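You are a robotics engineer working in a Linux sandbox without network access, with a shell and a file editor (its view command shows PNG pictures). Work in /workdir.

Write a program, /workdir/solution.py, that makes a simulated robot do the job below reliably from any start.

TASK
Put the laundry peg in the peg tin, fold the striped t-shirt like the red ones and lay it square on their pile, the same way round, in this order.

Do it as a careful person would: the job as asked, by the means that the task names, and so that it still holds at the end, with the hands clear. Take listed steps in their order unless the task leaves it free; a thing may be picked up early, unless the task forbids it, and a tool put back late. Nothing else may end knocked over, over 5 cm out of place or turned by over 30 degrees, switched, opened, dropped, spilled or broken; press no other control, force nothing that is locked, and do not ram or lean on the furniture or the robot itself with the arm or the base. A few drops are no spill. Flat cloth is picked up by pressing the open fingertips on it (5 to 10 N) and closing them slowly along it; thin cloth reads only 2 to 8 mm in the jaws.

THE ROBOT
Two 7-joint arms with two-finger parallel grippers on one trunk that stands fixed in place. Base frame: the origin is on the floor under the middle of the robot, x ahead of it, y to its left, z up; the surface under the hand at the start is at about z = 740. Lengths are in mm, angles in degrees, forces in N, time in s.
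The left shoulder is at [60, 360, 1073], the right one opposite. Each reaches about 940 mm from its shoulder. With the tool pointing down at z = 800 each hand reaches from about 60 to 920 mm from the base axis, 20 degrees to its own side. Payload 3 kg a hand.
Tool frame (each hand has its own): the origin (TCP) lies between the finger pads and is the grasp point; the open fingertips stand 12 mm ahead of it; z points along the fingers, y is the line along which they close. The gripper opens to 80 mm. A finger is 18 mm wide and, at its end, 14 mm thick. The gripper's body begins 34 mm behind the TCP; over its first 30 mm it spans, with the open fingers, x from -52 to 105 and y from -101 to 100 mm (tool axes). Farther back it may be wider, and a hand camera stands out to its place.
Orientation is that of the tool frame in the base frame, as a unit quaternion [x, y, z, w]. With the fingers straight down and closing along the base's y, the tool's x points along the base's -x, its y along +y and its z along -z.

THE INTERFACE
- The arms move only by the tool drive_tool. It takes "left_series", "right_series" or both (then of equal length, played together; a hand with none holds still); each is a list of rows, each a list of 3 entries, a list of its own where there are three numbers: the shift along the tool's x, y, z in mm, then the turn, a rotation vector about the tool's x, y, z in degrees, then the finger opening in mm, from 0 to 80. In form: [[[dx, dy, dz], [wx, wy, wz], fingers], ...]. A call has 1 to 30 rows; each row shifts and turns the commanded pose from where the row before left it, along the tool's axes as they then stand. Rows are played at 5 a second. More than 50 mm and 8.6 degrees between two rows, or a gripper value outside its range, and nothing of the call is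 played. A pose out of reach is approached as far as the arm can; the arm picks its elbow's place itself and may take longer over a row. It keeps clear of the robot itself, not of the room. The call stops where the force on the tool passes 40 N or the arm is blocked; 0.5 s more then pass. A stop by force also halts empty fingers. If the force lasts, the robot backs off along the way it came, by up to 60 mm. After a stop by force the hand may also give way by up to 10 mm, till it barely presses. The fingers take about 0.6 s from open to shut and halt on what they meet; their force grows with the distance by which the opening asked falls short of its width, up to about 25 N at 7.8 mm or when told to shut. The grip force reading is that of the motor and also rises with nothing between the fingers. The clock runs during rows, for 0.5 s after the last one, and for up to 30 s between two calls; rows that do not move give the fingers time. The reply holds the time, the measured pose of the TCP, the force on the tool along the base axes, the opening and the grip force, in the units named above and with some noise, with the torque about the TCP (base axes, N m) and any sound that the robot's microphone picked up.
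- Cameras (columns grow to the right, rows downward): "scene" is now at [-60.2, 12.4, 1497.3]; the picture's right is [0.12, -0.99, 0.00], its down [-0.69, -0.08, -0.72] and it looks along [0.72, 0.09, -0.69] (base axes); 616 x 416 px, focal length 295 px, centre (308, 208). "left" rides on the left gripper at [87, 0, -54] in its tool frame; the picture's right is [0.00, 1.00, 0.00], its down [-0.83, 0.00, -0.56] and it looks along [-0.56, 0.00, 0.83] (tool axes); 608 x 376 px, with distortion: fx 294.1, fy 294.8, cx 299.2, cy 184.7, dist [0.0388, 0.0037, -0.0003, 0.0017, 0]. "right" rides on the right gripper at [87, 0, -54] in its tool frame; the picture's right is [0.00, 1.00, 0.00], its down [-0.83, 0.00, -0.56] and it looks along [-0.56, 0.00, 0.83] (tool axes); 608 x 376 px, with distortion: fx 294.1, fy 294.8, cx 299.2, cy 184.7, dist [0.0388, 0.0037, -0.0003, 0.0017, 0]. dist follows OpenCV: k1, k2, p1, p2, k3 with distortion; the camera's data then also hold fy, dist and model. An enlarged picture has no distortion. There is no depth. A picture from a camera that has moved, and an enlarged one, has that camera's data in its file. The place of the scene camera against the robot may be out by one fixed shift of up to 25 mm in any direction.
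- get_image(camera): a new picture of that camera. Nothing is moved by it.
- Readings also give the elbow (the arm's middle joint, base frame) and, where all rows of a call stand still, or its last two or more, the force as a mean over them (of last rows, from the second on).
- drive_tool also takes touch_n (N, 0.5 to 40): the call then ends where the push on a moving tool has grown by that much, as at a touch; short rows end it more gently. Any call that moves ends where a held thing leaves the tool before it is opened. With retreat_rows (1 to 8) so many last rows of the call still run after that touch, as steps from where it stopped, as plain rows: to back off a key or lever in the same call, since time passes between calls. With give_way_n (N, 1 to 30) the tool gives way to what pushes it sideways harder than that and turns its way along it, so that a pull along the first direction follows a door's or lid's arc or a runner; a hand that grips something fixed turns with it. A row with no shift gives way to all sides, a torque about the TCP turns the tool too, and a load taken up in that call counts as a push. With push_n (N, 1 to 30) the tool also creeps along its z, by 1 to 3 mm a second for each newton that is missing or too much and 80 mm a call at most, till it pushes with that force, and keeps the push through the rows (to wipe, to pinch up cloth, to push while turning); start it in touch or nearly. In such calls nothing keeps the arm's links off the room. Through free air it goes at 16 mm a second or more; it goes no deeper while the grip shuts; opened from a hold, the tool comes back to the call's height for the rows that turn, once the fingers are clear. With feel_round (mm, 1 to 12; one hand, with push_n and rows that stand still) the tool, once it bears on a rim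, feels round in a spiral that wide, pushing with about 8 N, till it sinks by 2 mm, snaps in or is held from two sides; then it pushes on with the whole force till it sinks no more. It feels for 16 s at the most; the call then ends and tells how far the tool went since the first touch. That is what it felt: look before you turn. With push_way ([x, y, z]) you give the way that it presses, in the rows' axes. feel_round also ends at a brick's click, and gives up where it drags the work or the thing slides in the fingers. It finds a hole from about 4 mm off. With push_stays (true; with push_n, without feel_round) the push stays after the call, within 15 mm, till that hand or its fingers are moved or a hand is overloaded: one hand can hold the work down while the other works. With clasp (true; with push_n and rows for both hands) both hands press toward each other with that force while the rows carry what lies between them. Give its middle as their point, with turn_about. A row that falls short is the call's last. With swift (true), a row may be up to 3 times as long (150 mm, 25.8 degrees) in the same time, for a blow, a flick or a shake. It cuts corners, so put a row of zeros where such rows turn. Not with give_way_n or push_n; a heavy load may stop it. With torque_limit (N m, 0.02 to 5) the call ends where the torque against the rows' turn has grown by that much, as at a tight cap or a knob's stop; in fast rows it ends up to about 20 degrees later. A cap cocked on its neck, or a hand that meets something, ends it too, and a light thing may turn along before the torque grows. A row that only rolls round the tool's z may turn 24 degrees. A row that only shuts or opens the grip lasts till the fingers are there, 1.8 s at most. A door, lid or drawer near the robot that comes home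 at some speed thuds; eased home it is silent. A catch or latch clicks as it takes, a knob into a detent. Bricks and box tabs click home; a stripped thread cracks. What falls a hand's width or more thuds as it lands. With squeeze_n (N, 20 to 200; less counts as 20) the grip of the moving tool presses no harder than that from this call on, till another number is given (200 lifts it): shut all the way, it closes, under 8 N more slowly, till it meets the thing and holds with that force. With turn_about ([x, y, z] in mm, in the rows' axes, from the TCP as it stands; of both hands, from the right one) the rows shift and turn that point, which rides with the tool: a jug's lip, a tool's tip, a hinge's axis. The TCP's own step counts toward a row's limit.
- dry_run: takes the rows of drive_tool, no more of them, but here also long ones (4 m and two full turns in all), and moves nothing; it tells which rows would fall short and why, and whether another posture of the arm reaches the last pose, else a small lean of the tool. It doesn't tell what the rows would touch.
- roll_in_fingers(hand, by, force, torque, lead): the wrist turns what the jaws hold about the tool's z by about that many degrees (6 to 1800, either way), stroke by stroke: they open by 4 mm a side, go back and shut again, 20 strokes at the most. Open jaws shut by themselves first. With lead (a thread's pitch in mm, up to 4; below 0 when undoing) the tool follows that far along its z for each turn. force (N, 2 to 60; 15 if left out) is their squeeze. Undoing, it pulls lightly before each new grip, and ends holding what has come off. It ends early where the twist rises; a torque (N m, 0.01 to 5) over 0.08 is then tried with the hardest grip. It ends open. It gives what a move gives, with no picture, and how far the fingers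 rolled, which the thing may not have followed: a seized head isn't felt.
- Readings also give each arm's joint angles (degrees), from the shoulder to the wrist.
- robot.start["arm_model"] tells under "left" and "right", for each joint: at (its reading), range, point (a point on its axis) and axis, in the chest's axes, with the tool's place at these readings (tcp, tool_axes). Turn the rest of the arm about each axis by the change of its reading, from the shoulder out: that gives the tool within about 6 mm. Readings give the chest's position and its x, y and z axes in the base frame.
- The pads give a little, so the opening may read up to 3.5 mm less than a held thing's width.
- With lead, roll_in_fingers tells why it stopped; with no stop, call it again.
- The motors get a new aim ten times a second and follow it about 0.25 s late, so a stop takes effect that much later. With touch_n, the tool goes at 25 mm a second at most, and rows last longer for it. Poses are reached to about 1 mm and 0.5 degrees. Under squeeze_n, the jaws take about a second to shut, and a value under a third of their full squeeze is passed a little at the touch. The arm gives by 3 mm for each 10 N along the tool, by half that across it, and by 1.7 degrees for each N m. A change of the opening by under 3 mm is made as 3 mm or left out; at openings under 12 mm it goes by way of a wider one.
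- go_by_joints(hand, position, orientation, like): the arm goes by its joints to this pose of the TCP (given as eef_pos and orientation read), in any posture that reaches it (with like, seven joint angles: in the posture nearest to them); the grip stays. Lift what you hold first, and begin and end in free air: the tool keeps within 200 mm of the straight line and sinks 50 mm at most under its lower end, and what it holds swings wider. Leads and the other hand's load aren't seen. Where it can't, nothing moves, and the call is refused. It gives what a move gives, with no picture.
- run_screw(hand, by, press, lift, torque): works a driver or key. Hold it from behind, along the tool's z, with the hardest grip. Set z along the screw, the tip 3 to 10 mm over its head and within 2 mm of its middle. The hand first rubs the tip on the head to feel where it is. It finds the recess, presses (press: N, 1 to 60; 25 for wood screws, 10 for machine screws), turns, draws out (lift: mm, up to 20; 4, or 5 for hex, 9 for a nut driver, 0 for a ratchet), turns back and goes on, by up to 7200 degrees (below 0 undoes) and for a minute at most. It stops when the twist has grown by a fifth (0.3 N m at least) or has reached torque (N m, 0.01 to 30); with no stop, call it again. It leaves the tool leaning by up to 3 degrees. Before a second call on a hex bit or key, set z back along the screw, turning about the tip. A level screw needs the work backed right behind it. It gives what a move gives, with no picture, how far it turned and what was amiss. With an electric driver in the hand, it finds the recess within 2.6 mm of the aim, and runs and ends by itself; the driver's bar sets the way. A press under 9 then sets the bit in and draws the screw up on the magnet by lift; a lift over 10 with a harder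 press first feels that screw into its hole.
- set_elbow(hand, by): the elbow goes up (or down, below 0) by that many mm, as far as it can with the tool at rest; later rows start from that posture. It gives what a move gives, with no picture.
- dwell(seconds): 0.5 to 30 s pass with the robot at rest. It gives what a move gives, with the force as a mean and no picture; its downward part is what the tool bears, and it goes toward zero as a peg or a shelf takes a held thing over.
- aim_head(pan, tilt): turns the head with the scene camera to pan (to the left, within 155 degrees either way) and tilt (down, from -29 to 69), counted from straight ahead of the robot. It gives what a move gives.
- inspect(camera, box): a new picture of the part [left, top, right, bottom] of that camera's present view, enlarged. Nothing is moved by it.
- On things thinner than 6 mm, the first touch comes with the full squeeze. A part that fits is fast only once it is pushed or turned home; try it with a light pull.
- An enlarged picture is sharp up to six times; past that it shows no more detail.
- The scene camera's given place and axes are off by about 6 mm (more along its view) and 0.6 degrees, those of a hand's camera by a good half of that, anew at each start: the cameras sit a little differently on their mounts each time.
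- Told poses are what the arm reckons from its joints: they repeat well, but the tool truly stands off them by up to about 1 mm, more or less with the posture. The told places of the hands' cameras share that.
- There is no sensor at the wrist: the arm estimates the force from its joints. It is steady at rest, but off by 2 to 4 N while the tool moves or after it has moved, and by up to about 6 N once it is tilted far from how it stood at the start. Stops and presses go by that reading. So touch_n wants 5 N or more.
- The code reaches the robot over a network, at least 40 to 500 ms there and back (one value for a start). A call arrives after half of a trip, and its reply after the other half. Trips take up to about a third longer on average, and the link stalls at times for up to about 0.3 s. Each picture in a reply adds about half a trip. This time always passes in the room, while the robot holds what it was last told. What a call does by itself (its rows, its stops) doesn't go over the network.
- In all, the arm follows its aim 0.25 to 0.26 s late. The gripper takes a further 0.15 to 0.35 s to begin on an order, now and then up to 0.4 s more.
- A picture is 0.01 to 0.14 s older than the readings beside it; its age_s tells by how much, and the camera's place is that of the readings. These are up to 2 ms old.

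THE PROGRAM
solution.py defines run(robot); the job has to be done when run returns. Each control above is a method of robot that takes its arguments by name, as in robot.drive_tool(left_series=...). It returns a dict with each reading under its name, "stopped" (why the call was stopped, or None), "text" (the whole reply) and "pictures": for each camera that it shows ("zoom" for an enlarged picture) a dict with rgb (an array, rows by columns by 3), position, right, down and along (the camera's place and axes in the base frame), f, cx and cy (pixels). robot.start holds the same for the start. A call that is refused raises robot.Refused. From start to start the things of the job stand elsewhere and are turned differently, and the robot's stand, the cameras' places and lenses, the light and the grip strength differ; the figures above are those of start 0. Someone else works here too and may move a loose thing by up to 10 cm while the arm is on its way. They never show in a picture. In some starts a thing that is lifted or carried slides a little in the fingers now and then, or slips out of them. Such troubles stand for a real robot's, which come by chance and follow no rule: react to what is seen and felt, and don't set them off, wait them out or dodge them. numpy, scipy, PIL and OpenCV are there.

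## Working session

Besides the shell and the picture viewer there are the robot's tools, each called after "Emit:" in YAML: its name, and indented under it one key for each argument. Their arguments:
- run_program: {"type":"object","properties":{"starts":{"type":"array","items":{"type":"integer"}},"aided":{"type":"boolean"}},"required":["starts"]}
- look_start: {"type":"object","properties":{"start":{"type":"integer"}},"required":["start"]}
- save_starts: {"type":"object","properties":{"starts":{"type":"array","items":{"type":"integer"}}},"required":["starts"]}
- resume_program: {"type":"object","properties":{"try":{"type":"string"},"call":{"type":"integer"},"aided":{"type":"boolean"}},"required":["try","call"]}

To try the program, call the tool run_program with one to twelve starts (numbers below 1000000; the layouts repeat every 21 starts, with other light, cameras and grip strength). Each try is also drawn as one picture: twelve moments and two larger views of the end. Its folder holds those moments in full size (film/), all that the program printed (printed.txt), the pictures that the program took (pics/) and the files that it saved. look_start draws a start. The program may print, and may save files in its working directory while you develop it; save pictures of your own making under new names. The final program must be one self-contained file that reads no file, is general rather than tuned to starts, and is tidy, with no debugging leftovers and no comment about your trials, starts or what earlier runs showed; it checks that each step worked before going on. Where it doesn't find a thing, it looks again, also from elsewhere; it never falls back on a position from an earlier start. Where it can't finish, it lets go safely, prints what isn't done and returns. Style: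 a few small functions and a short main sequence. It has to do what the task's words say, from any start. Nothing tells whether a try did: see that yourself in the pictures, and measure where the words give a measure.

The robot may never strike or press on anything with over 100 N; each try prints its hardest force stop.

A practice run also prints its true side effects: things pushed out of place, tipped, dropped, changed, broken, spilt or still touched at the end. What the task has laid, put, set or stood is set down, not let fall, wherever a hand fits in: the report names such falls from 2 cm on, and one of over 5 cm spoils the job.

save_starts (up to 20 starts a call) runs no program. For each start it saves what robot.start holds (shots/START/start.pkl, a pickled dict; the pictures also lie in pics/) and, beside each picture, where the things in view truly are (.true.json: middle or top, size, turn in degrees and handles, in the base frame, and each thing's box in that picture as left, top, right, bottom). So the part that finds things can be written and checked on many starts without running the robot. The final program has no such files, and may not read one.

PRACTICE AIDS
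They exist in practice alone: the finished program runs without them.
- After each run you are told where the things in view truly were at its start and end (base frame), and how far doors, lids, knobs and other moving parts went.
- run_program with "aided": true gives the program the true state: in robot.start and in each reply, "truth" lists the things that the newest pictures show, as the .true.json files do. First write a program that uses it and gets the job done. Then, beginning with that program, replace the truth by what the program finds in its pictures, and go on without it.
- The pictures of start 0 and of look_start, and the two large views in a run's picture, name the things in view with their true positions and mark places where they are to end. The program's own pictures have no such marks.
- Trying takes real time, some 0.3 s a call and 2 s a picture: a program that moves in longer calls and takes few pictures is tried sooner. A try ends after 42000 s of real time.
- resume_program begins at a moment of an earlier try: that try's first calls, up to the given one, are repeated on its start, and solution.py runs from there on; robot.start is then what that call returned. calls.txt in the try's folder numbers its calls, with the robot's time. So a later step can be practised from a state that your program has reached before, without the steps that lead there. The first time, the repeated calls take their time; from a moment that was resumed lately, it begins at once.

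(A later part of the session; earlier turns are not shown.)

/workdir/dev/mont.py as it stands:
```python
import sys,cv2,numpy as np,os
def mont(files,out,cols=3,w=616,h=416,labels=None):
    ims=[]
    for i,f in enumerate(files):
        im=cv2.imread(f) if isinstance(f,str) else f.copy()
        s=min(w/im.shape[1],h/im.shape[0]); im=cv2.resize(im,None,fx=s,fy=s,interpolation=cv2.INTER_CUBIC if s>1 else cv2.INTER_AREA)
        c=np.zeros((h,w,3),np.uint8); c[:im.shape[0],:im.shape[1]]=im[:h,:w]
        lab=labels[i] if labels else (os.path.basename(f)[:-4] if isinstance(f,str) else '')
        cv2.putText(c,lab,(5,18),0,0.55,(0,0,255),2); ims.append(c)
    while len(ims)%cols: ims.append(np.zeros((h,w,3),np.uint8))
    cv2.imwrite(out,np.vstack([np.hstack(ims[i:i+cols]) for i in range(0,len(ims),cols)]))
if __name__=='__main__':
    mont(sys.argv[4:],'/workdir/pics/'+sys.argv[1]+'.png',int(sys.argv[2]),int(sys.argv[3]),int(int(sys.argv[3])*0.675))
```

Emit:
run_program:
  starts: [0,1,2,3,4,7,9,10,11,13,14,16]
  aided: true

```text
start 0: the program ran to its end; ended at 113 s after 56 calls; force stops 0; side effects: none; picture: runs/006_start0/film.png
truly, at the start (base frame, mm): laundry peg middle [622.0, -131.0, 748.0], turned -34.0 degrees; tin top [740.0, 400.0, 744.0], turned 0.0 degrees; striped t-shirt middle [801.0, 102.0, 762.0], its own corners (two of the hem, then the upper outer ends) [[752.0, 74.0, 743.0], [804.0, 108.0, 742.0], [839.0, 43.0, 741.0], [747.0, 212.0, 742.0]], the middle of its top edge [843.0, 141.0, 742.0], 22% lying open; folded red t-shirt middle [763.0, -341.0, 771.0], turned -64.0 degrees; folded red t-shirt middle [760.0, -341.0, 750.0], turned -67.0 degrees; peg tin middle [740.0, 400.0, 757.0], turned 0.0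 degrees
truly, at the end (base frame, mm): tin top [740.0, 400.0, 744.0], turned 0.0 degrees; striped t-shirt middle [666.0, 11.0, 747.0], its own corners (two of the hem, then the upper outer ends) [[504.0, 183.0, 726.0], [729.0, 236.0, 742.0], [897.0, -72.0, 747.0], [533.0, -128.0, 743.0]], the middle of its top edge [661.0, -160.0, 759.0], 81% lying open
stopped: stopped in row 9 (left hand): the force on the tool changed by as much as was asked; the commanded pose now lies on the row's line, as far along as the tool got

start 1: the program ran to its end; ended at 105 s after 56 calls; force stops 1, the hardest at 53 N; side effects: none; picture: runs/006_start1/film.png
truly, at the start (base frame, mm): laundry peg middle [690.0, -282.0, 748.0], turned -3.0 degrees; tin top [740.0, 250.0, 744.0], turned 0.0 degrees; striped t-shirt middle [721.0, -50.0, 762.0], its own corners (two of the hem, then the upper outer ends) [[670.0, -72.0, 743.0], [725.0, -44.0, 742.0], [752.0, -112.0, 741.0], [679.0, 66.0, 742.0]], the middle of its top edge [767.0, -15.0, 742.0], 22% lying open; peg tin middle [740.0, 250.0, 757.0], turned 0.0 degrees; folded red t-shirt middle [835.0, -435.0, 771.0], turned -78.0 degrees; folded red t-shirt middle [834.0, -426.0, 750.0], turned -80.0 degrees
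truly, at the end (base frame, mm): laundry peg middle [709.0, -300.0, 746.0], turned -4.0 degrees; tin top [740.0, 250.0, 744.0], turned 0.0 degrees; striped t-shirt middle [701.0, -115.0, 761.0], its own corners (two of the hem, then the upper outer ends) [[817.0, -45.0, 781.0], [548.0, -131.0, 782.0], [570.0, -196.0, 750.0], [865.0, -79.0, 749.0]], the middle of its top edge [643.0, -85.0, 742.0], 25% lying open
stopped: stopped in row 2 (right hand): the force on the tool passed its limit at 53 N (the readings are from after the stop); the commanded pose is now the measured one
stopped: stopped in row 8 (left hand): the arm was blocked (arm near the other arm); the commanded pose is now the measured one
stopped: stopped in row 2 (right hand): the force on the tool changed by as much as was asked (hand on the other arm); the commanded pose now lies on the row's line, as far along as the tool got

start 2: the program ran to its end; ended at 107 s after 52 calls; force stops 0; side effects: none; picture: runs/006_start2/film.png
truly, at the start (base frame, mm): laundry peg middle [671.0, -228.0, 748.0], turned -78.0 degrees; tin top [740.0, 250.0, 744.0], turned 0.0 degrees; striped t-shirt middle [708.0, -57.0, 762.0], its own corners (two of the hem, then the upper outer ends) [[653.0, -63.0, 743.0], [714.0, -53.0, 742.0], [720.0, -126.0, 741.0], [703.0, 66.0, 742.0]], the middle of its top edge [763.0, -39.0, 742.0], 22% lying open; peg tin middle [740.0, 250.0, 757.0], turned 0.0 degrees; folded red t-shirt middle [773.0, -421.0, 771.0], turned -74.0 degrees; folded red t-shirt middle [771.0, -413.0, 750.0], turned -77.0 degrees
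truly, at the end (base frame, mm): laundry peg middle [672.0, -226.0, 748.0], turned -80.0 degrees; tin top [740.0, 250.0, 744.0], turned 0.0 degrees; striped t-shirt middle [745.0, 168.0, 764.0], its own corners (two of the hem, then the upper outer ends) [[731.0, 231.0, 766.0], [891.0, 180.0, 743.0], [854.0, 203.0, 741.0], [502.0, 208.0, 747.0]], the middle of its top edge [719.0, 203.0, 787.0], 30% lying open
stopped: stopped in row 3 (right hand): the held thing left the tool; the commanded pose is now the measured one

start 3: the program ran to its end; ended at 107 s after 56 calls; force stops 0; side effects: none; picture: runs/006_start3/film.png
truly, at the start (base frame, mm): laundry peg middle [604.0, -82.0, 748.0], turned 130.0 degrees; tin top [740.0, 350.0, 744.0], turned 0.0 degrees; striped t-shirt middle [737.0, 79.0, 762.0], its own corners (two of the hem, then the upper outer ends) [[695.0, 44.0, 743.0], [740.0, 86.0, 742.0], [785.0, 28.0, 741.0], [665.0, 179.0, 742.0]], the middle of its top edge [773.0, 125.0, 742.0], 22% lying open; peg tin middle [740.0, 350.0, 757.0], turned 0.0 degrees
truly, at the end (base frame, mm): tin top [740.0, 350.0, 744.0], turned 0.0 degrees; striped t-shirt middle [610.0, -2.0, 748.0], its own corners (two of the hem, then the upper outer ends) [[820.0, 132.0, 742.0], [778.0, -181.0, 752.0], [530.0, -216.0, 752.0], [527.0, 245.0, 750.0]], the middle of its top edge [616.0, 10.0, 746.0], 68% lying open
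stopped: stopped in row 6 (left hand): the force on the tool changed by as much as was asked; the commanded pose now lies on the row's line, as far along as the tool got

start 4: the program ran to its end; ended at 100 s after 56 calls; force stops 0; side effects: none; picture: runs/006_start4/film.png
truly, at the start (base frame, mm): laundry peg middle [663.0, -196.0, 748.0], turned -82.0 degrees; tin top [740.0, 350.0, 744.0], turned 0.0 degrees; striped t-shirt middle [689.0, 44.0, 762.0], its own corners (two of the hem, then the upper outer ends) [[636.0, 29.0, 743.0], [694.0, 49.0, 742.0], [711.0, -22.0, 741.0], [664.0, 165.0, 742.0]], the middle of its top edge [740.0, 72.0, 742.0], 22% lying open; folded red t-shirt middle [688.0, -373.0, 771.0], turned -90.0 degrees; folded red t-shirt middle [686.0, -371.0, 750.0], turned -92.0 degrees; peg tin middle [740.0, 350.0, 757.0], turned 0.0 degrees
truly, at the end (base frame, mm): laundry peg middle [663.0, -196.0, 748.0], turned -82.0 degrees; tin top [740.0, 350.0, 744.0], turned 0.0 degrees; striped t-shirt middle [649.0, 19.0, 747.0], its own corners (two of the hem, then the upper outer ends) [[869.0, 174.0, 742.0], [832.0, -123.0, 742.0], [523.0, -216.0, 752.0], [533.0, 246.0, 748.0]], the middle of its top edge [592.0, 13.0, 742.0], 75% lying open
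stopped: stopped in row 5 (left hand): the force on the tool changed by as much as was asked; the commanded pose now lies on the row's line, as far along as the tool got

start 7: the program ran to its end; ended at 93 s after 56 calls; force stops 0; side effects: none; picture: runs/006_start7/film.png
truly, at the start (base frame, mm): laundry peg middle [664.0, -202.0, 748.0], turned -179.0 degrees; tin top [740.0, 350.0, 744.0], turned 0.0 degrees; striped t-shirt middle [735.0, 8.0, 762.0], its own corners (two of the hem, then the upper outer ends) [[693.0, -28.0, 743.0], [737.0, 15.0, 742.0], [784.0, -41.0, 741.0], [659.0, 106.0, 741.0]], the middle of its top edge [768.0, 55.0, 742.0], 22% lying open; peg tin middle [740.0, 350.0, 757.0], turned 0.0 degrees; folded red t-shirt middle [741.0, -358.0, 771.0], turned -84.0 degrees; folded red t-shirt middle [741.0, -352.0, 750.0], turned -87.0 degrees
truly, at the end (base frame, mm): laundry peg middle [664.0, -202.0, 748.0], turned -179.0 degrees; tin top [740.0, 350.0, 744.0], turned 0.0 degrees; striped t-shirt middle [618.0, 41.0, 744.0], its own corners (two of the hem, then the upper outer ends) [[846.0, 187.0, 742.0], [812.0, -130.0, 750.0], [507.0, -176.0, 692.0], [518.0, 274.0, 741.0]], the middle of its top edge [545.0, 50.0, 747.0], 77% lying open
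stopped: stopped in row 8 (left hand): the force on the tool changed by as much as was asked; the commanded pose now lies on the row's line, as far along as the tool got

start 9: the program ran to its end; ended at 108 s after 56 calls; force stops 0; side effects: none; picture: runs/006_start9/film.png
truly, at the start (base frame, mm): laundry peg middle [794.0, -301.0, 748.0], turned -29.0 degrees; tin top [740.0, 250.0, 744.0], turned 0.0 degrees; striped t-shirt middle [702.0, -75.0, 762.0], its own corners (two of the hem, then the upper outer ends) [[653.0, -102.0, 743.0], [706.0, -69.0, 742.0], [739.0, -135.0, 741.0], [652.0, 37.0, 742.0]], the middle of its top edge [746.0, -38.0, 742.0], 22% lying open; peg tin middle [740.0, 250.0, 757.0], turned 0.0 degrees
truly, at the end (base frame, mm): laundry peg middle [788.0, -314.0, 748.0], turned -10.0 degrees; tin top [740.0, 250.0, 744.0], turned 0.0 degrees; striped t-shirt middle [564.0, -111.0, 746.0], its own corners (two of the hem, then the upper outer ends) [[722.0, -111.0, 748.0], [541.0, -283.0, 745.0], [641.0, -297.0, 749.0], [513.0, 165.0, 735.0]], the middle of its top edge [663.0, -42.0, 742.0], 47% lying open
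stopped: stopped in row 6 (left hand): the force on the tool changed by as much as was asked; the commanded pose now lies on the row's line, as far along as the tool got

start 10: the program ran to its end; ended at 97 s after 52 calls; force stops 0; side effects: none; picture: runs/006_start10/film.png
truly, at the start (base frame, mm): laundry peg middle [578.0, -136.0, 748.0], turned 104.0 degrees; tin top [740.0, 300.0, 744.0], turned 0.0 degrees; striped t-shirt middle [762.0, -1.0, 762.0], its own corners (two of the hem, then the upper outer ends) [[725.0, -42.0, 743.0], [763.0, 6.0, 742.0], [817.0, -44.0, 741.0], [675.0, 87.0, 742.0]], the middle of its top edge [790.0, 50.0, 742.0], 22% lying open; peg tin middle [740.0, 300.0, 757.0], turned 0.0 degrees
truly, at the end (base frame, mm): laundry peg middle [578.0, -136.0, 748.0], turned 104.0 degrees; tin top [740.0, 300.0, 744.0], turned 0.0 degrees; striped t-shirt middle [616.0, -55.0, 750.0], its own corners (two of the hem, then the upper outer ends) [[745.0, -88.0, 743.0], [840.0, 55.0, 748.0], [511.0, 145.0, 717.0], [498.0, -236.0, 725.0]], the middle of its top edge [508.0, -111.0, 723.0], 58% lying open
stopped: stopped in row 7 (right hand): the force on the tool changed by as much as was asked; the commanded pose now lies on the row's line, as far along as the tool got

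start 11: the program ran to its end; ended at 99 s after 56 calls; force stops 0; side effects: none; picture: runs/006_start11/film.png
truly, at the start (base frame, mm): laundry peg middle [726.0, -218.0, 748.0], turned 22.0 degrees; tin top [740.0, 350.0, 744.0], turned 0.0 degrees; striped t-shirt middle [686.0, 9.0, 762.0], its own corners (two of the hem, then the upper outer ends) [[643.0, -27.0, 743.0], [688.0, 16.0, 742.0], [734.0, -41.0, 741.0], [612.0, 108.0, 742.0]], the middle of its top edge [720.0, 56.0, 742.0], 22% lying open; peg tin middle [740.0, 350.0, 757.0], turned 0.0 degrees
truly, at the end (base frame, mm): laundry peg middle [726.0, -218.0, 748.0], turned 22.0 degrees; tin top [740.0, 350.0, 744.0], turned 0.0 degrees; striped t-shirt middle [594.0, 16.0, 737.0], its own corners (two of the hem, then the upper outer ends) [[816.0, 145.0, 742.0], [770.0, -160.0, 753.0], [511.0, -174.0, 661.0], [509.0, 269.0, 746.0]], the middle of its top edge [586.0, 19.0, 746.0], 70% lying open
stopped: stopped in row 8 (right hand): the force on the tool changed by as much as was asked; the commanded pose now lies on the row's line, as far along as the tool got

start 13: the program ran to its end; ended at 98 s after 56 calls; force stops 0; side effects: none; picture: runs/006_start13/film.png
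truly, at the start (base frame, mm): laundry peg middle [761.0, -152.0, 748.0], turned -54.0 degrees; tin top [740.0, 350.0, 744.0], turned 0.0 degrees; striped t-shirt middle [767.0, 52.0, 762.0], its own corners (two of the hem, then the upper outer ends) [[716.0, 30.0, 743.0], [771.0, 58.0, 742.0], [798.0, -10.0, 741.0], [725.0, 168.0, 742.0]], the middle of its top edge [813.0, 87.0, 742.0], 22% lying open; peg tin middle [740.0, 350.0, 757.0], turned 0.0 degrees; folded red t-shirt middle [813.0, -328.0, 771.0], turned -74.0 degrees; folded red t-shirt middle [812.0, -320.0, 750.0], turned -77.0 degrees
truly, at the end (base frame, mm): laundry peg middle [761.0, -152.0, 748.0], turned -54.0 degrees; tin top [740.0, 350.0, 744.0], turned 0.0 degrees; striped t-shirt middle [631.0, 8.0, 742.0], its own corners (two of the hem, then the upper outer ends) [[845.0, 186.0, 742.0], [844.0, -135.0, 752.0], [537.0, -228.0, 752.0], [506.0, 228.0, 719.0]], the middle of its top edge [516.0, -11.0, 712.0], 80% lying open
stopped: stopped in row 9 (left hand): the force on the tool changed by as much as was asked; the commanded pose now lies on the row's line, as far along as the tool got

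start 14: the program ran to its end; ended at 103 s after 52 calls; force stops 0; side effects: none; picture: runs/006_start14/film.png
truly, at the start (base frame, mm): laundry peg middle [621.0, -143.0, 748.0], turned 26.0 degrees; tin top [740.0, 350.0, 744.0], turned 0.0 degrees; striped t-shirt middle [722.0, 32.0, 762.0], its own corners (two of the hem, then the upper outer ends) [[673.0, 6.0, 743.0], [726.0, 38.0, 742.0], [759.0, -28.0, 741.0], [672.0, 144.0, 742.0]], the middle of its top edge [766.0, 70.0, 742.0], 22% lying open; peg tin middle [740.0, 350.0, 757.0], turned 0.0 degrees
truly, at the end (base frame, mm): laundry peg middle [621.0, -143.0, 748.0], turned 26.0 degrees; tin top [740.0, 350.0, 744.0], turned 0.0 degrees; striped t-shirt middle [608.0, 27.0, 742.0], its own corners (two of the hem, then the upper outer ends) [[820.0, -126.0, 742.0], [817.0, 195.0, 745.0], [525.0, 243.0, 687.0], [514.0, -221.0, 739.0]], the middle of its top edge [521.0, 21.0, 742.0], 76% lying open
stopped: stopped in row 7 (right hand): the force on the tool changed by as much as was asked; the commanded pose now lies on the row's line, as far along as the tool got

start 16: the program ran to its end; ended at 106 s after 56 calls; force stops 0; side effects: none; picture: runs/006_start16/film.png
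truly, at the start (base frame, mm): laundry peg middle [616.0, -137.0, 748.0], turned 106.0 degrees; tin top [740.0, 350.0, 744.0], turned 0.0 degrees; striped t-shirt middle [692.0, 27.0, 762.0], its own corners (two of the hem, then the upper outer ends) [[641.0, 4.0, 743.0], [696.0, 33.0, 742.0], [724.0, -35.0, 741.0], [648.0, 142.0, 742.0]], the middle of its top edge [738.0, 62.0, 742.0], 22% lying open; peg tin middle [740.0, 350.0, 757.0], turned 0.0 degrees; folded red t-shirt middle [777.0, -353.0, 771.0], turned -76.0 degrees; folded red t-shirt middle [775.0, -344.0, 750.0], turned -79.0 degrees
truly, at the end (base frame, mm): laundry peg middle [616.0, -137.0, 748.0], turned 106.0 degrees; tin top [740.0, 350.0, 744.0], turned 0.0 degrees; striped t-shirt middle [551.0, 77.0, 752.0], its own corners (two of the hem, then the upper outer ends) [[487.0, 158.0, 715.0], [615.0, 256.0, 742.0], [512.0, 221.0, 749.0], [523.0, -151.0, 747.0]], the middle of its top edge [506.0, -32.0, 735.0], 29% lying open
stopped: stopped in row 7 (left hand): the force on the tool changed by as much as was asked; the commanded pose now lies on the row's line, as far along as the tool got
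```

```bash
cd /workdir; for s in 4 13 2 3; do echo == $s; cut -c1-190 runs/006_start$s/log.txt | head -$([ $s = 4 ] && echo 60 || echo 12); done; python3 dev/mont.py a 4 480 $(for s in 0 1 2 3 4 7 9 10 11 13 14 16; do ls runs/006_start$s/s*flat_top.png; done)
```

```text
== 4
above t 5.5 real 72 ('l', [704.1, 45.1, 791.0], [-2.0, -1.0, 1.2], 60.1, 0.1) ('r', [520.2, -359.6, 1020.5], [-0.2, 0.5, 0.9], 79.9, 0.1)
pushed t 7.1 real 208 ('l', [704.0, 45.0, 777.1], [-1.8, -1.1, 2.7], 60.1, 0.0) ('r', [520.5, -359.6, 1020.5], [0.6, 0.7, 1.0], 79.9, 0.1)
shut t 10.2 real 504 ('l', [704.1, 44.3, 769.3], [-2.9, -0.3, 6.8], 10.6, 28.6) ('r', [520.3, -359.7, 1020.6], [0.5, 0.7, 1.4], 79.9, 0.1)
hang t 14.2 real 780 ('l', [669.9, -90.5, 1336.9], [-2.8, 0.6, 0.7], 9.9, 27.1) ('r', [519.9, -379.9, 1019.1], [-1.2, 0.6, -0.9], 79.9, 0.0)
hang0 ([[672.0, -127.0, 1231.0], [687.0, -144.0, 1245.0], [661.0, -197.0, 1206.0], [695.0, -111.0, 1170.0]], [709.0, -161.0, 1268.0], 0.14)
length 166.9
laid t 20.7 real 1150 ('l', [668.3, 280.2, 861.7], [-1.4, -2.8, -0.2], 9.9, 26.8) ('r', [672.7, 172.3, 959.7], [-1.1, -0.5, 1.4], 79.9, 0.1)
tail0 ([[653.0, 266.0, 750.0], [670.0, 244.0, 751.0], [636.0, 141.0, 743.0], [635.0, 270.0, 741.0]], [694.0, 232.0, 763.0], 0.18)
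tip [635.2, 159.4] [636.0, 141.0, 743.0]
above t 24.2 real 1347 ('l', [668.3, 280.2, 860.8], [-1.2, -1.2, -1.0], 9.9, 26.9) ('r', [635.6, 158.9, 770.4], [-1.1, -2.6, -1.0], 50.2, 0.1)
pushed t 25.8 real 1425 ('l', [668.4, 280.3, 860.6], [-1.1, -1.1, -1.2], 9.9, 26.7) ('r', [635.1, 158.8, 755.5], [1.1, -1.9, 2.4], 50.2, 0.1)
shut t 28.3 real 1566 ('l', [668.2, 280.3, 860.7], [-1.1, -1.2, -1.2], 9.9, 27.6) ('r', [635.2, 159.6, 754.2], [-1.8, -2.8, 8.9], 4.0, 27.2)
pinch0 ([[653.0, 268.0, 750.0], [670.0, 246.0, 750.0], [636.0, 139.0, 749.0], [635.0, 270.0, 741.0]], [693.0, 233.0, 762.0], 0.17)
released t 32.9 real 1814 ('l', [668.7, 177.3, 861.4], [-0.6, 0.2, 0.4], 79.9, 0.1) ('r', [669.6, -100.1, 857.2], [-1.4, -2.1, 0.8], 4.0, 26.8)
hang t 37.9 real 2001 ('l', [519.5, 430.2, 1020.7], [-1.8, -2.0, 0.5], 79.9, 0.0) ('r', [671.6, 129.8, 1340.0], [-0.9, -0.8, 0.1], 4.0, 27.3)
hang1 ([[637.0, 166.0, 868.0], [634.0, 140.0, 1023.0], [678.0, 113.0, 1327.0], [721.0, 134.0, 900.0]], [637.0, 117.0, 1122.0], 0.09)
length 472.0
laid t 42.7 real 2151 ('l', [668.3, 78.8, 960.1], [-1.9, 0.8, -0.9], 79.9, 0.1) ('r', [666.9, -239.3, 952.3], [0.0, -1.7, 0.0], 3.6, 26.3)
tail1 ([[629.0, 128.0, 742.0], [651.0, -86.0, 742.0], [668.0, -261.0, 946.0], [707.0, 67.0, 741.0]], [671.0, -140.0, 742.0], 0.3)
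tip [623.0, 105.2] [629.0, 128.0, 742.0]
above t 45.4 real 2258 ('l', [623.2, 105.5, 769.0], [-2.4, -0.2, -0.7], 50.2, 0.0) ('r', [666.9, -239.2, 952.2], [1.6, -1.1, -0.5], 3.6, 27.1)
pushed t 46.9 real 2321 ('l', [623.2, 104.8, 755.4], [-1.6, 0.0, 1.7], 50.2, 0.1) ('r', [666.9, -239.1, 952.2], [1.6, -1.1, -0.5], 3.6, 26.8)
shut t 50.1 real 2451 ('l', [623.6, 105.0, 754.9], [-0.7, 0.6, 6.2], 4.6, 30.9) ('r', [666.8, -239.0, 952.3], [1.7, -1.5, -0.1], 3.6, 27.0)
pinch1 ([[621.0, 133.0, 746.0], [651.0, -86.0, 742.0], [668.0, -261.0, 946.0], [707.0, 67.0, 741.0]], [671.0, -139.0, 742.0], 0.29)
diag t 55.9 real 2676 ('l', [730.1, 241.6, 1170.3], [-1.6, -0.2, 0.3], 4.6, 31.6) ('r', [730.1, -201.5, 1170.2], [0.1, -0.5, 2.3], 3.6, 27.1)
diag ([[728.0, 270.0, 1162.0], [716.0, 85.0, 970.0], [731.0, -223.0, 1164.0], [739.0, 147.0, 858.0]], [731.0, -92.0, 942.0], 0.19)
drop 312.0
{'left': 0, 'right': 2} [np.float64(29.66243415500487), np.float64(22.394195676558702)]
diag laid t 61.6 real 2898 ('l', [799.2, 240.5, 900.3], [-1.7, -0.2, 0.2], 4.6, 31.0) ('r', [798.8, -202.3, 901.0], [0.3, 0.4, 1.4], 3.6, 26.7)
diaglaid ([[797.0, 268.0, 892.0], [716.0, 83.0, 746.0], [800.0, -224.0, 895.0], [604.0, 145.0, 747.0]], [689.0, -94.0, 742.0], 0.42)
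third ([[811.0, 236.0, 742.0], [717.0, 83.0, 747.0], [802.0, -222.0, 793.0], [605.0, 146.0, 747.0]], [689.0, -94.0, 742.0], 0.49)
third_s ([[811.0, 236.0, 742.0], [717.0, 83.0, 747.0], [802.0, -222.0, 793.0], [605.0, 146.0, 747.0]], [689.0, -94.0, 742.0], 0.49)
span 419.9
above t 70.8 real 3279 ('l', [619.3, 135.1, 769.4], [-0.4, -1.1, 1.4], 50.2, 0.1) ('r', [800.4, -199.7, 799.4], [-0.6, -0.5, 0.6], 3.6, 27.0)
pushed t 72.4 real 3332 ('l', [619.5, 135.4, 761.7], [-2.4, -0.7, 2.0], 50.2, 0.0) ('r', [800.5, -199.8, 799.2], [-0.5, -0.6, 0.4], 3.6, 26.9)
shut t 75.0 real 3420 ('l', [619.8, 134.7, 757.2], [-2.6, -1.2, 6.1], 2.3, 30.6) ('r', [800.4, -199.8, 799.3], [-0.5, -0.6, 0.4], 3.6, 27.4)
pinch3 ([[804.0, 237.0, 742.0], [713.0, 81.0, 747.0], [801.0, -222.0, 793.0], [619.0, 145.0, 742.0]], [689.0, -94.0, 742.0], 0.48)
two t 78.9 real 3555 ('l', [670.9, 199.6, 1230.1], [0.9, 0.4, 1.5], 2.3, 31.4) ('r', [668.9, -161.2, 1229.7], [-1.3, -1.2, 0.2], 3.6, 27.8)
two ([[696.0, 166.0, 868.0], [694.0, -137.0, 911.0], [670.0, -183.0, 1224.0], [670.0, 210.0, 1215.0]], [594.0, 13.0, 1095.0], 0.24)
taut t 81.4 real 3621 ('l', [670.6, 236.7, 1229.7], [-0.6, -0.3, 0.3], 2.3, 31.2) ('r', [669.6, -198.3, 1229.9], [-1.6, -1.0, 0.0], 3.6, 27.4)
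taut ([[669.0, 167.0, 881.0], [674.0, -136.0, 911.0], [671.0, -213.0, 1223.0], [670.0, 242.0, 1215.0]], [641.0, 16.0, 1107.0], 0.17)
drop 349.0 423.0
down t 93.0 real 3876 ('l', [530.3, 261.8, 899.8], [-1.3, -1.5, 0.3], 50.5, 0.1) ('r', [530.0, -221.2, 898.9], [0.9, -0.9, -0.9], 50.5, 0.1)
parked t 96.0 real 3883 ('l', [379.8, 518.6, 1101.6], [-1.5, -1.6, -0.9], 50.5, 0.1) ('r', [378.5, -520.1, 1101.3], [-0.8, -1.2, -1.7], 50.5, 0.0)
flat ([[869.0, 174.0, 742.0], [832.0, -123.0, 742.0], [523.0, -216.0, 752.0], [533.0, 246.0, 748.0]], [592.0, 13.0, 742.0], 0.75)
top t 100.0 real 3895 ('l', [379.8, 518.6, 1101.5], [-2.6, -1.3, 2.1], 50.5, 0.2) ('r', [656.0, -46.4, 1137.5], [-1.4, -3.5, 0.1], 50.5, 0.1)
flat_top ([[869.0, 174.0, 742.0], [832.0, -123.0, 742.0], [523.0, -216.0, 752.0], [533.0, 246.0, 748.0]], [592.0, 13.0, 742.0], 0.75)
== 13
above t 6.4 real 132 ('l', [774.4, 83.6, 789.9], [-0.6, -0.3, 1.0], 60.0, 0.1) ('r', [519.9, -359.0, 1020.1], [0.1, 0.4, -1.1], 80.1, 0.0)
pushed t 8.0 real 262 ('l', [774.6, 84.5, 781.6], [-0.3, -0.5, 2.4], 60.0, 0.1) ('r', [519.9, -359.0, 1020.1], [0.2, 0.7, -1.2], 80.1, 0.0)
shut t 11.3 real 483 ('l', [774.3, 83.2, 782.1], [0.4, 0.1, 1.8], 7.0, 30.9) ('r', [519.9, -358.9, 1020.1], [0.2, 0.7, -1.2], 80.1, 0.2)
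hang t 15.3 real 773 ('l', [669.5, -87.6, 1339.5], [-0.3, -0.6, -0.8], 6.8, 30.3) ('r', [520.1, -380.4, 1019.6], [1.1, 0.1, -0.5], 80.1, 0.1)
hang0 ([[636.0, -137.0, 1163.0], [667.0, -149.0, 1194.0], [668.0, -205.0, 1164.0], [663.0, -102.0, 1089.0]], [715.0, -131.0, 1194.0], 0.14)
length 250.5
laid t 21.1 real 1042 ('l', [670.3, 279.6, 860.8], [-0.7, -1.1, 0.9], 6.6, 29.9) ('r', [668.6, 90.5, 959.9], [1.1, 0.5, -0.7], 80.1, 0.0)
tail0 ([[626.0, 167.0, 745.0], [657.0, 164.0, 748.0], [645.0, 78.0, 747.0], [653.0, 119.0, 745.0]], [708.0, 182.0, 756.0], 0.19)
tip [639.3, 88.7] [645.0, 78.0, 747.0]
above t 24.4 real 1237 ('l', [670.3, 279.7, 860.7], [-1.2, -1.1, -0.2], 6.6, 30.0) ('r', [640.3, 88.9, 771.6], [2.5, 0.4, 0.1], 50.0, 0.1)
pushed t 26.0 real 1315 ('l', [670.4, 279.8, 860.6], [-0.8, -0.6, -0.4], 6.6, 30.4) ('r', [639.5, 89.3, 756.3], [0.4, 0.8, 0.8], 50.0, 0.0)
shut t 27.6 real 1391 ('l', [670.4, 279.8, 860.5], [-1.0, -0.4, -0.5], 6.6, 29.6) ('r', [639.6, 89.4, 756.0], [0.5, 1.5, 0.7], 3.6, 12.3)
== 2
above t 4.9 real 56 ('l', [519.8, 300.3, 1020.2], [-0.9, 0.1, -1.0], 80.0, 0.1) ('r', [662.0, -74.7, 789.3], [-0.9, 1.9, 0.7], 60.0, 0.1)
shut t 12.9 real 649 ('l', [519.8, 300.4, 1020.2], [-0.7, -0.1, -1.0], 80.0, 0.1) ('r', [663.5, -74.8, 764.2], [0.6, -1.7, 6.9], 8.2, 20.7)
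hang t 16.9 real 891 ('l', [520.0, 320.0, 1020.3], [-1.6, -0.3, -0.3], 80.0, 0.0) ('r', [671.5, 31.2, 1336.2], [0.2, 1.5, -3.1], 8.0, 19.6)
hang0 ([[678.0, 46.0, 1297.0], [665.0, 32.0, 1213.0], [671.0, -19.0, 1161.0], [630.0, 81.0, 1029.0]], [711.0, 70.0, 1119.0], 0.12)
length 307.2
laid t 22.1 real 1172 ('l', [670.6, -92.5, 959.0], [-1.9, -0.6, -0.4], 80.0, 0.1) ('r', [669.6, -340.6, 859.2], [0.2, 2.0, -0.4], 7.8, 19.7)
tail0 ([[664.0, -336.0, 816.0], [647.0, -320.0, 753.0], [654.0, -315.0, 741.0], [627.0, -51.0, 747.0]], [689.0, -173.0, 742.0], 0.29)
tip [640.3, -68.7] [627.0, -51.0, 747.0]
above t 24.7 real 1281 ('l', [639.9, -69.2, 770.9], [-3.1, -0.7, -0.1], 50.0, 0.1) ('r', [669.6, -340.4, 859.1], [-0.7, -0.2, 0.8], 7.8, 19.7)
shut t 33.9 real 1675 ('l', [641.6, -70.1, 754.7], [-1.7, -2.3, 7.2], 6.0, 4.6) ('r', [669.6, -340.5, 859.1], [-0.4, 0.0, 0.6], 7.8, 19.5)
pinch0 ([[664.0, -336.0, 816.0], [647.0, -320.0, 753.0], [654.0, -315.0, 741.0], [642.0, -46.0, 741.0]], [688.0, -173.0, 742.0], 0.27)
released t 38.2 real 1892 ('l', [669.5, 40.3, 854.6], [-1.1, -1.7, -2.2], 5.6, 4.3) ('r', [670.0, -249.8, 860.4], [0.5, 0.5, -0.2], 80.0, 0.1)
== 3
above t 5.1 real 46 ('l', [675.3, 55.7, 789.3], [0.4, 1.4, -0.1], 60.0, 0.0) ('r', [520.1, -359.7, 1019.8], [0.4, -0.9, 0.2], 80.0, 0.1)
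pushed t 6.8 real 177 ('l', [675.0, 56.1, 773.8], [-0.7, 4.6, -0.4], 60.0, 0.0) ('r', [520.2, -359.7, 1019.8], [0.3, -1.0, 0.2], 80.0, 0.0)
shut t 12.6 real 494 ('l', [675.1, 55.4, 773.6], [-0.1, 4.5, -2.8], 0.0, 15.0) ('r', [520.3, -359.8, 1019.8], [0.5, -1.1, 0.2], 80.0, 0.0)
hang t 16.7 real 537 ('l', [671.4, -89.0, 1339.8], [-1.3, 3.0, 0.4], 0.0, 14.6) ('r', [519.5, -380.6, 1019.9], [0.2, -0.3, 0.2], 80.0, 0.1)
hang0 ([[693.0, 42.0, 742.0], [740.0, 86.0, 742.0], [785.0, 28.0, 741.0], [664.0, 178.0, 742.0]], [773.0, 125.0, 742.0], 0.22)
length 598.8
laid t 21.4 real 551 ('l', [670.0, 278.5, 1078.7], [1.7, 3.1, -2.5], 0.0, 14.6) ('r', [669.9, -39.3, 959.8], [0.3, -1.0, -0.2], 80.0, 0.1)
tail0 ([[693.0, 42.0, 742.0], [740.0, 86.0, 742.0], [785.0, 28.0, 741.0], [664.0, 178.0, 742.0]], [773.0, 125.0, 742.0], 0.22)
tip [709.1, -2.2] [785.0, 28.0, 741.0]
above t 24.4 real 592 ('l', [670.1, 278.7, 1078.9], [0.3, 2.2, 0.1], 0.0, 14.9) ('r', [709.3, -2.2, 768.4], [0.8, -1.1, -0.7], 49.9, 0.0)
pushed t 26.0 real 687 ('l', [669.8, 278.6, 1079.1], [0.2, 2.3, 0.2], 0.0, 15.1) ('r', [710.1, -1.4, 758.5], [-0.1, -2.0, 6.5], 49.9, 0.2)
shut t 28.9 real 856 ('l', [669.9, 278.7, 1079.1], [-0.1, 2.1, 0.0], 0.0, 14.8) ('r', [710.6, -1.3, 758.0], [2.3, -1.2, 5.9], 4.6, 29.2)
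```

View /workdir/pics/a.png

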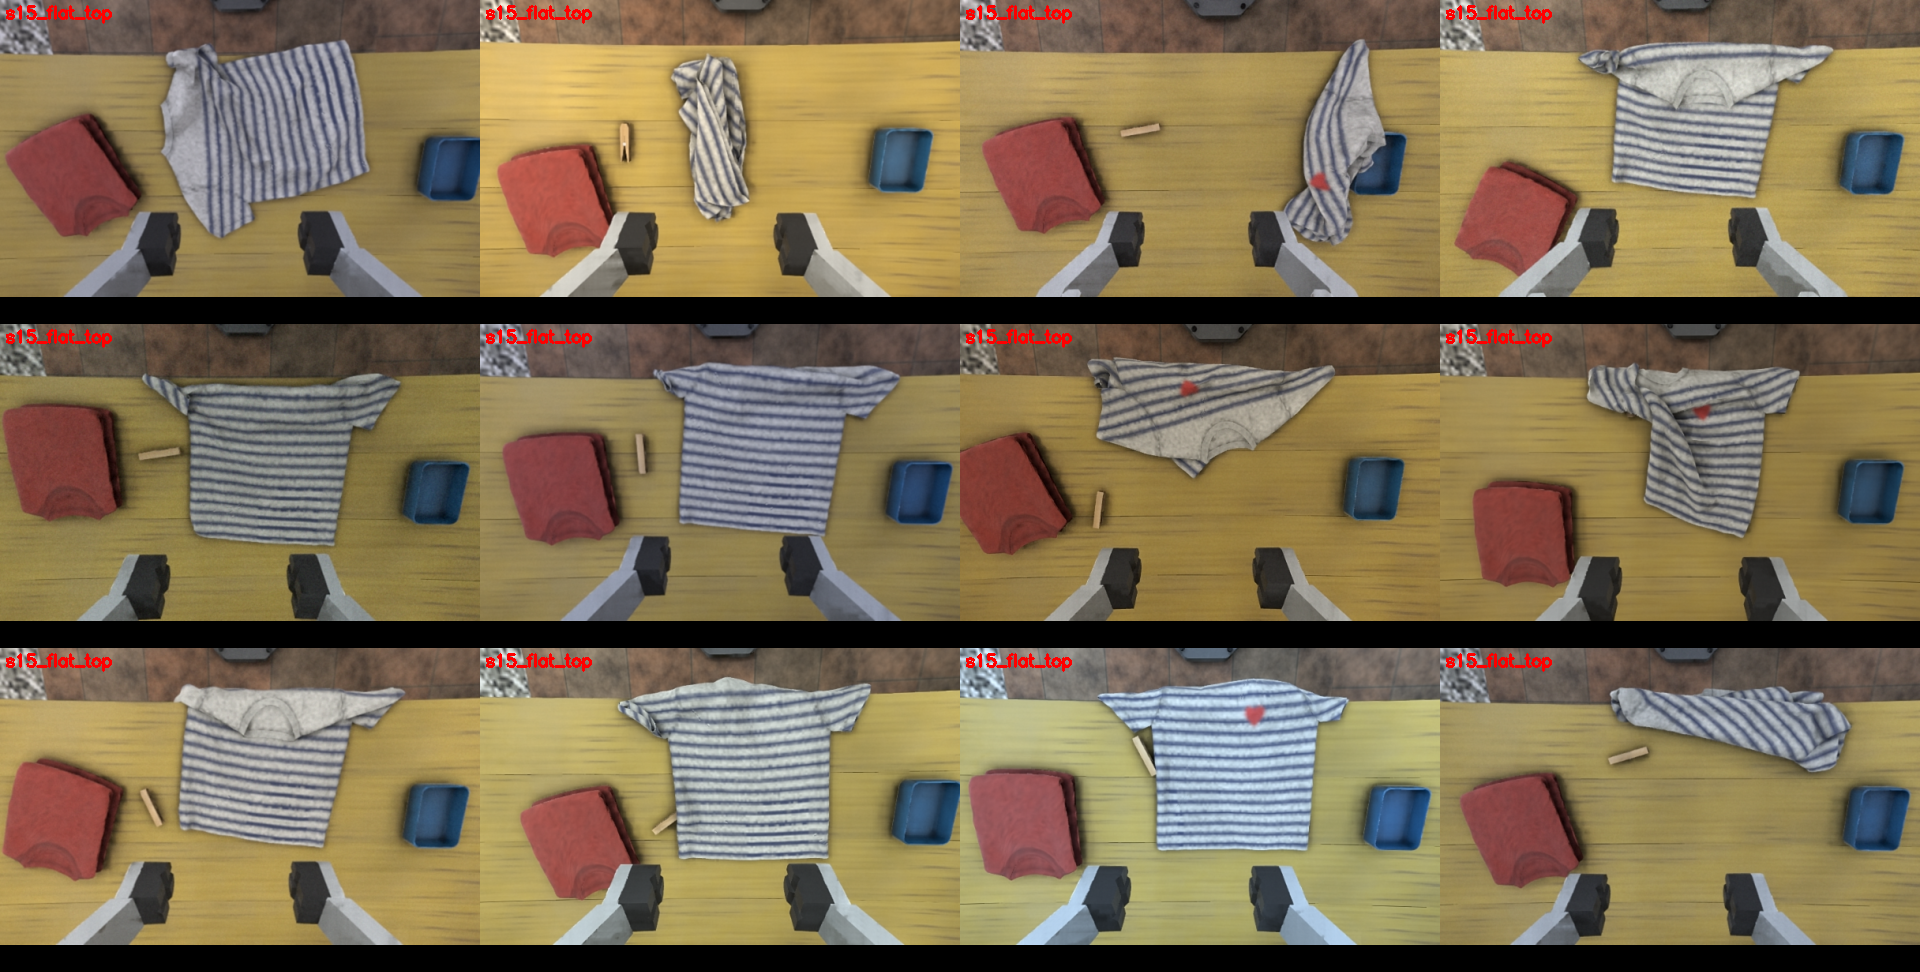

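```bash
cd /workdir; python3 - <<'EOF'
import sys,glob; sys.path.insert(0,'dev')
from mont import mont
S=[0,1,2,3,4,7,9,10,11,13,14,16]
for nm in ['diag','diaglaid','tail1','taut']:
    mont([glob.glob(f'runs/006_start{s}/s??_{nm}.png')[0] for s in S],f'pics/{nm}.png',4,480,324,[f'{s} {nm}' for s in S])
EOF
for s in 0 1 2 3 4 7 9 10 11 13 14 16; do echo $s $(grep -E "^length|^\{|^span|^drop" runs/006_start$s/log.txt | sed 's/np.float64//g; s/\(\.[0-9]\)[0-9]*/\1/g' | tr '\n' ' '); done
```

```text
0 length 331.2 length 443.8 drop 233.0 {'left': 1, 'right': 3} [(18.8), (25.6)] span 317.5 drop 382.0 391.7
1 length 269.7 length 598.7 drop 282.0 {'left': 0, 'right': 0} [(589.4), (43.4)] span 77.4 drop 371.0 84.4
2 length 307.2 length 483.4 drop 234.0 {'left': 3, 'right': 1} [(26.7), (133.1)] span 443.0 drop 488.0 570.6
3 length 598.8 length 371.6 drop 192.0 {'left': 3, 'right': 1} [(15.2), (124.5)] span 412.6 drop 318.0 433.6
4 length 166.9 length 472.0 drop 312.0 {'left': 0, 'right': 2} [(29.6), (22.3)] span 419.9 drop 349.0 423.0
7 length 267.0 length 487.5 drop 309.0 {'left': 0, 'right': 2} [(25.4), (20.8)] span 422.7 drop 326.0 476.5
9 length 274.2 length 475.2 drop 231.0 {'left': 3, 'right': 1} [(17.9), (63.6)] span 453.8 drop 207.0 458.8
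10 length 324.7 length 431.9 drop 245.0 {'left': 1, 'right': 3} [(58.7), (30.4)] span 320.9 drop 331.0 363.7
11 length 598.0 length 366.7 drop 195.0 {'left': 3, 'right': 1} [(18.6), (124.9)] span 409.5 drop 319.0 461.3
13 length 250.5 length 506.9 drop 319.0 {'left': 0, 'right': 2} [(24.9), (8.4)] span 415.0 drop 345.0 483.4
14 length 277.9 length 481.7 drop 330.0 {'left': 2, 'right': 3} [(15.2), (14.7)] span 458.9 drop 305.0 479.6
16 length 327.8 length 437.5 drop 212.0 {'left': 1, 'right': 3} [(25.0), (16.8)] span 334.0 drop 116.0 362.6
```

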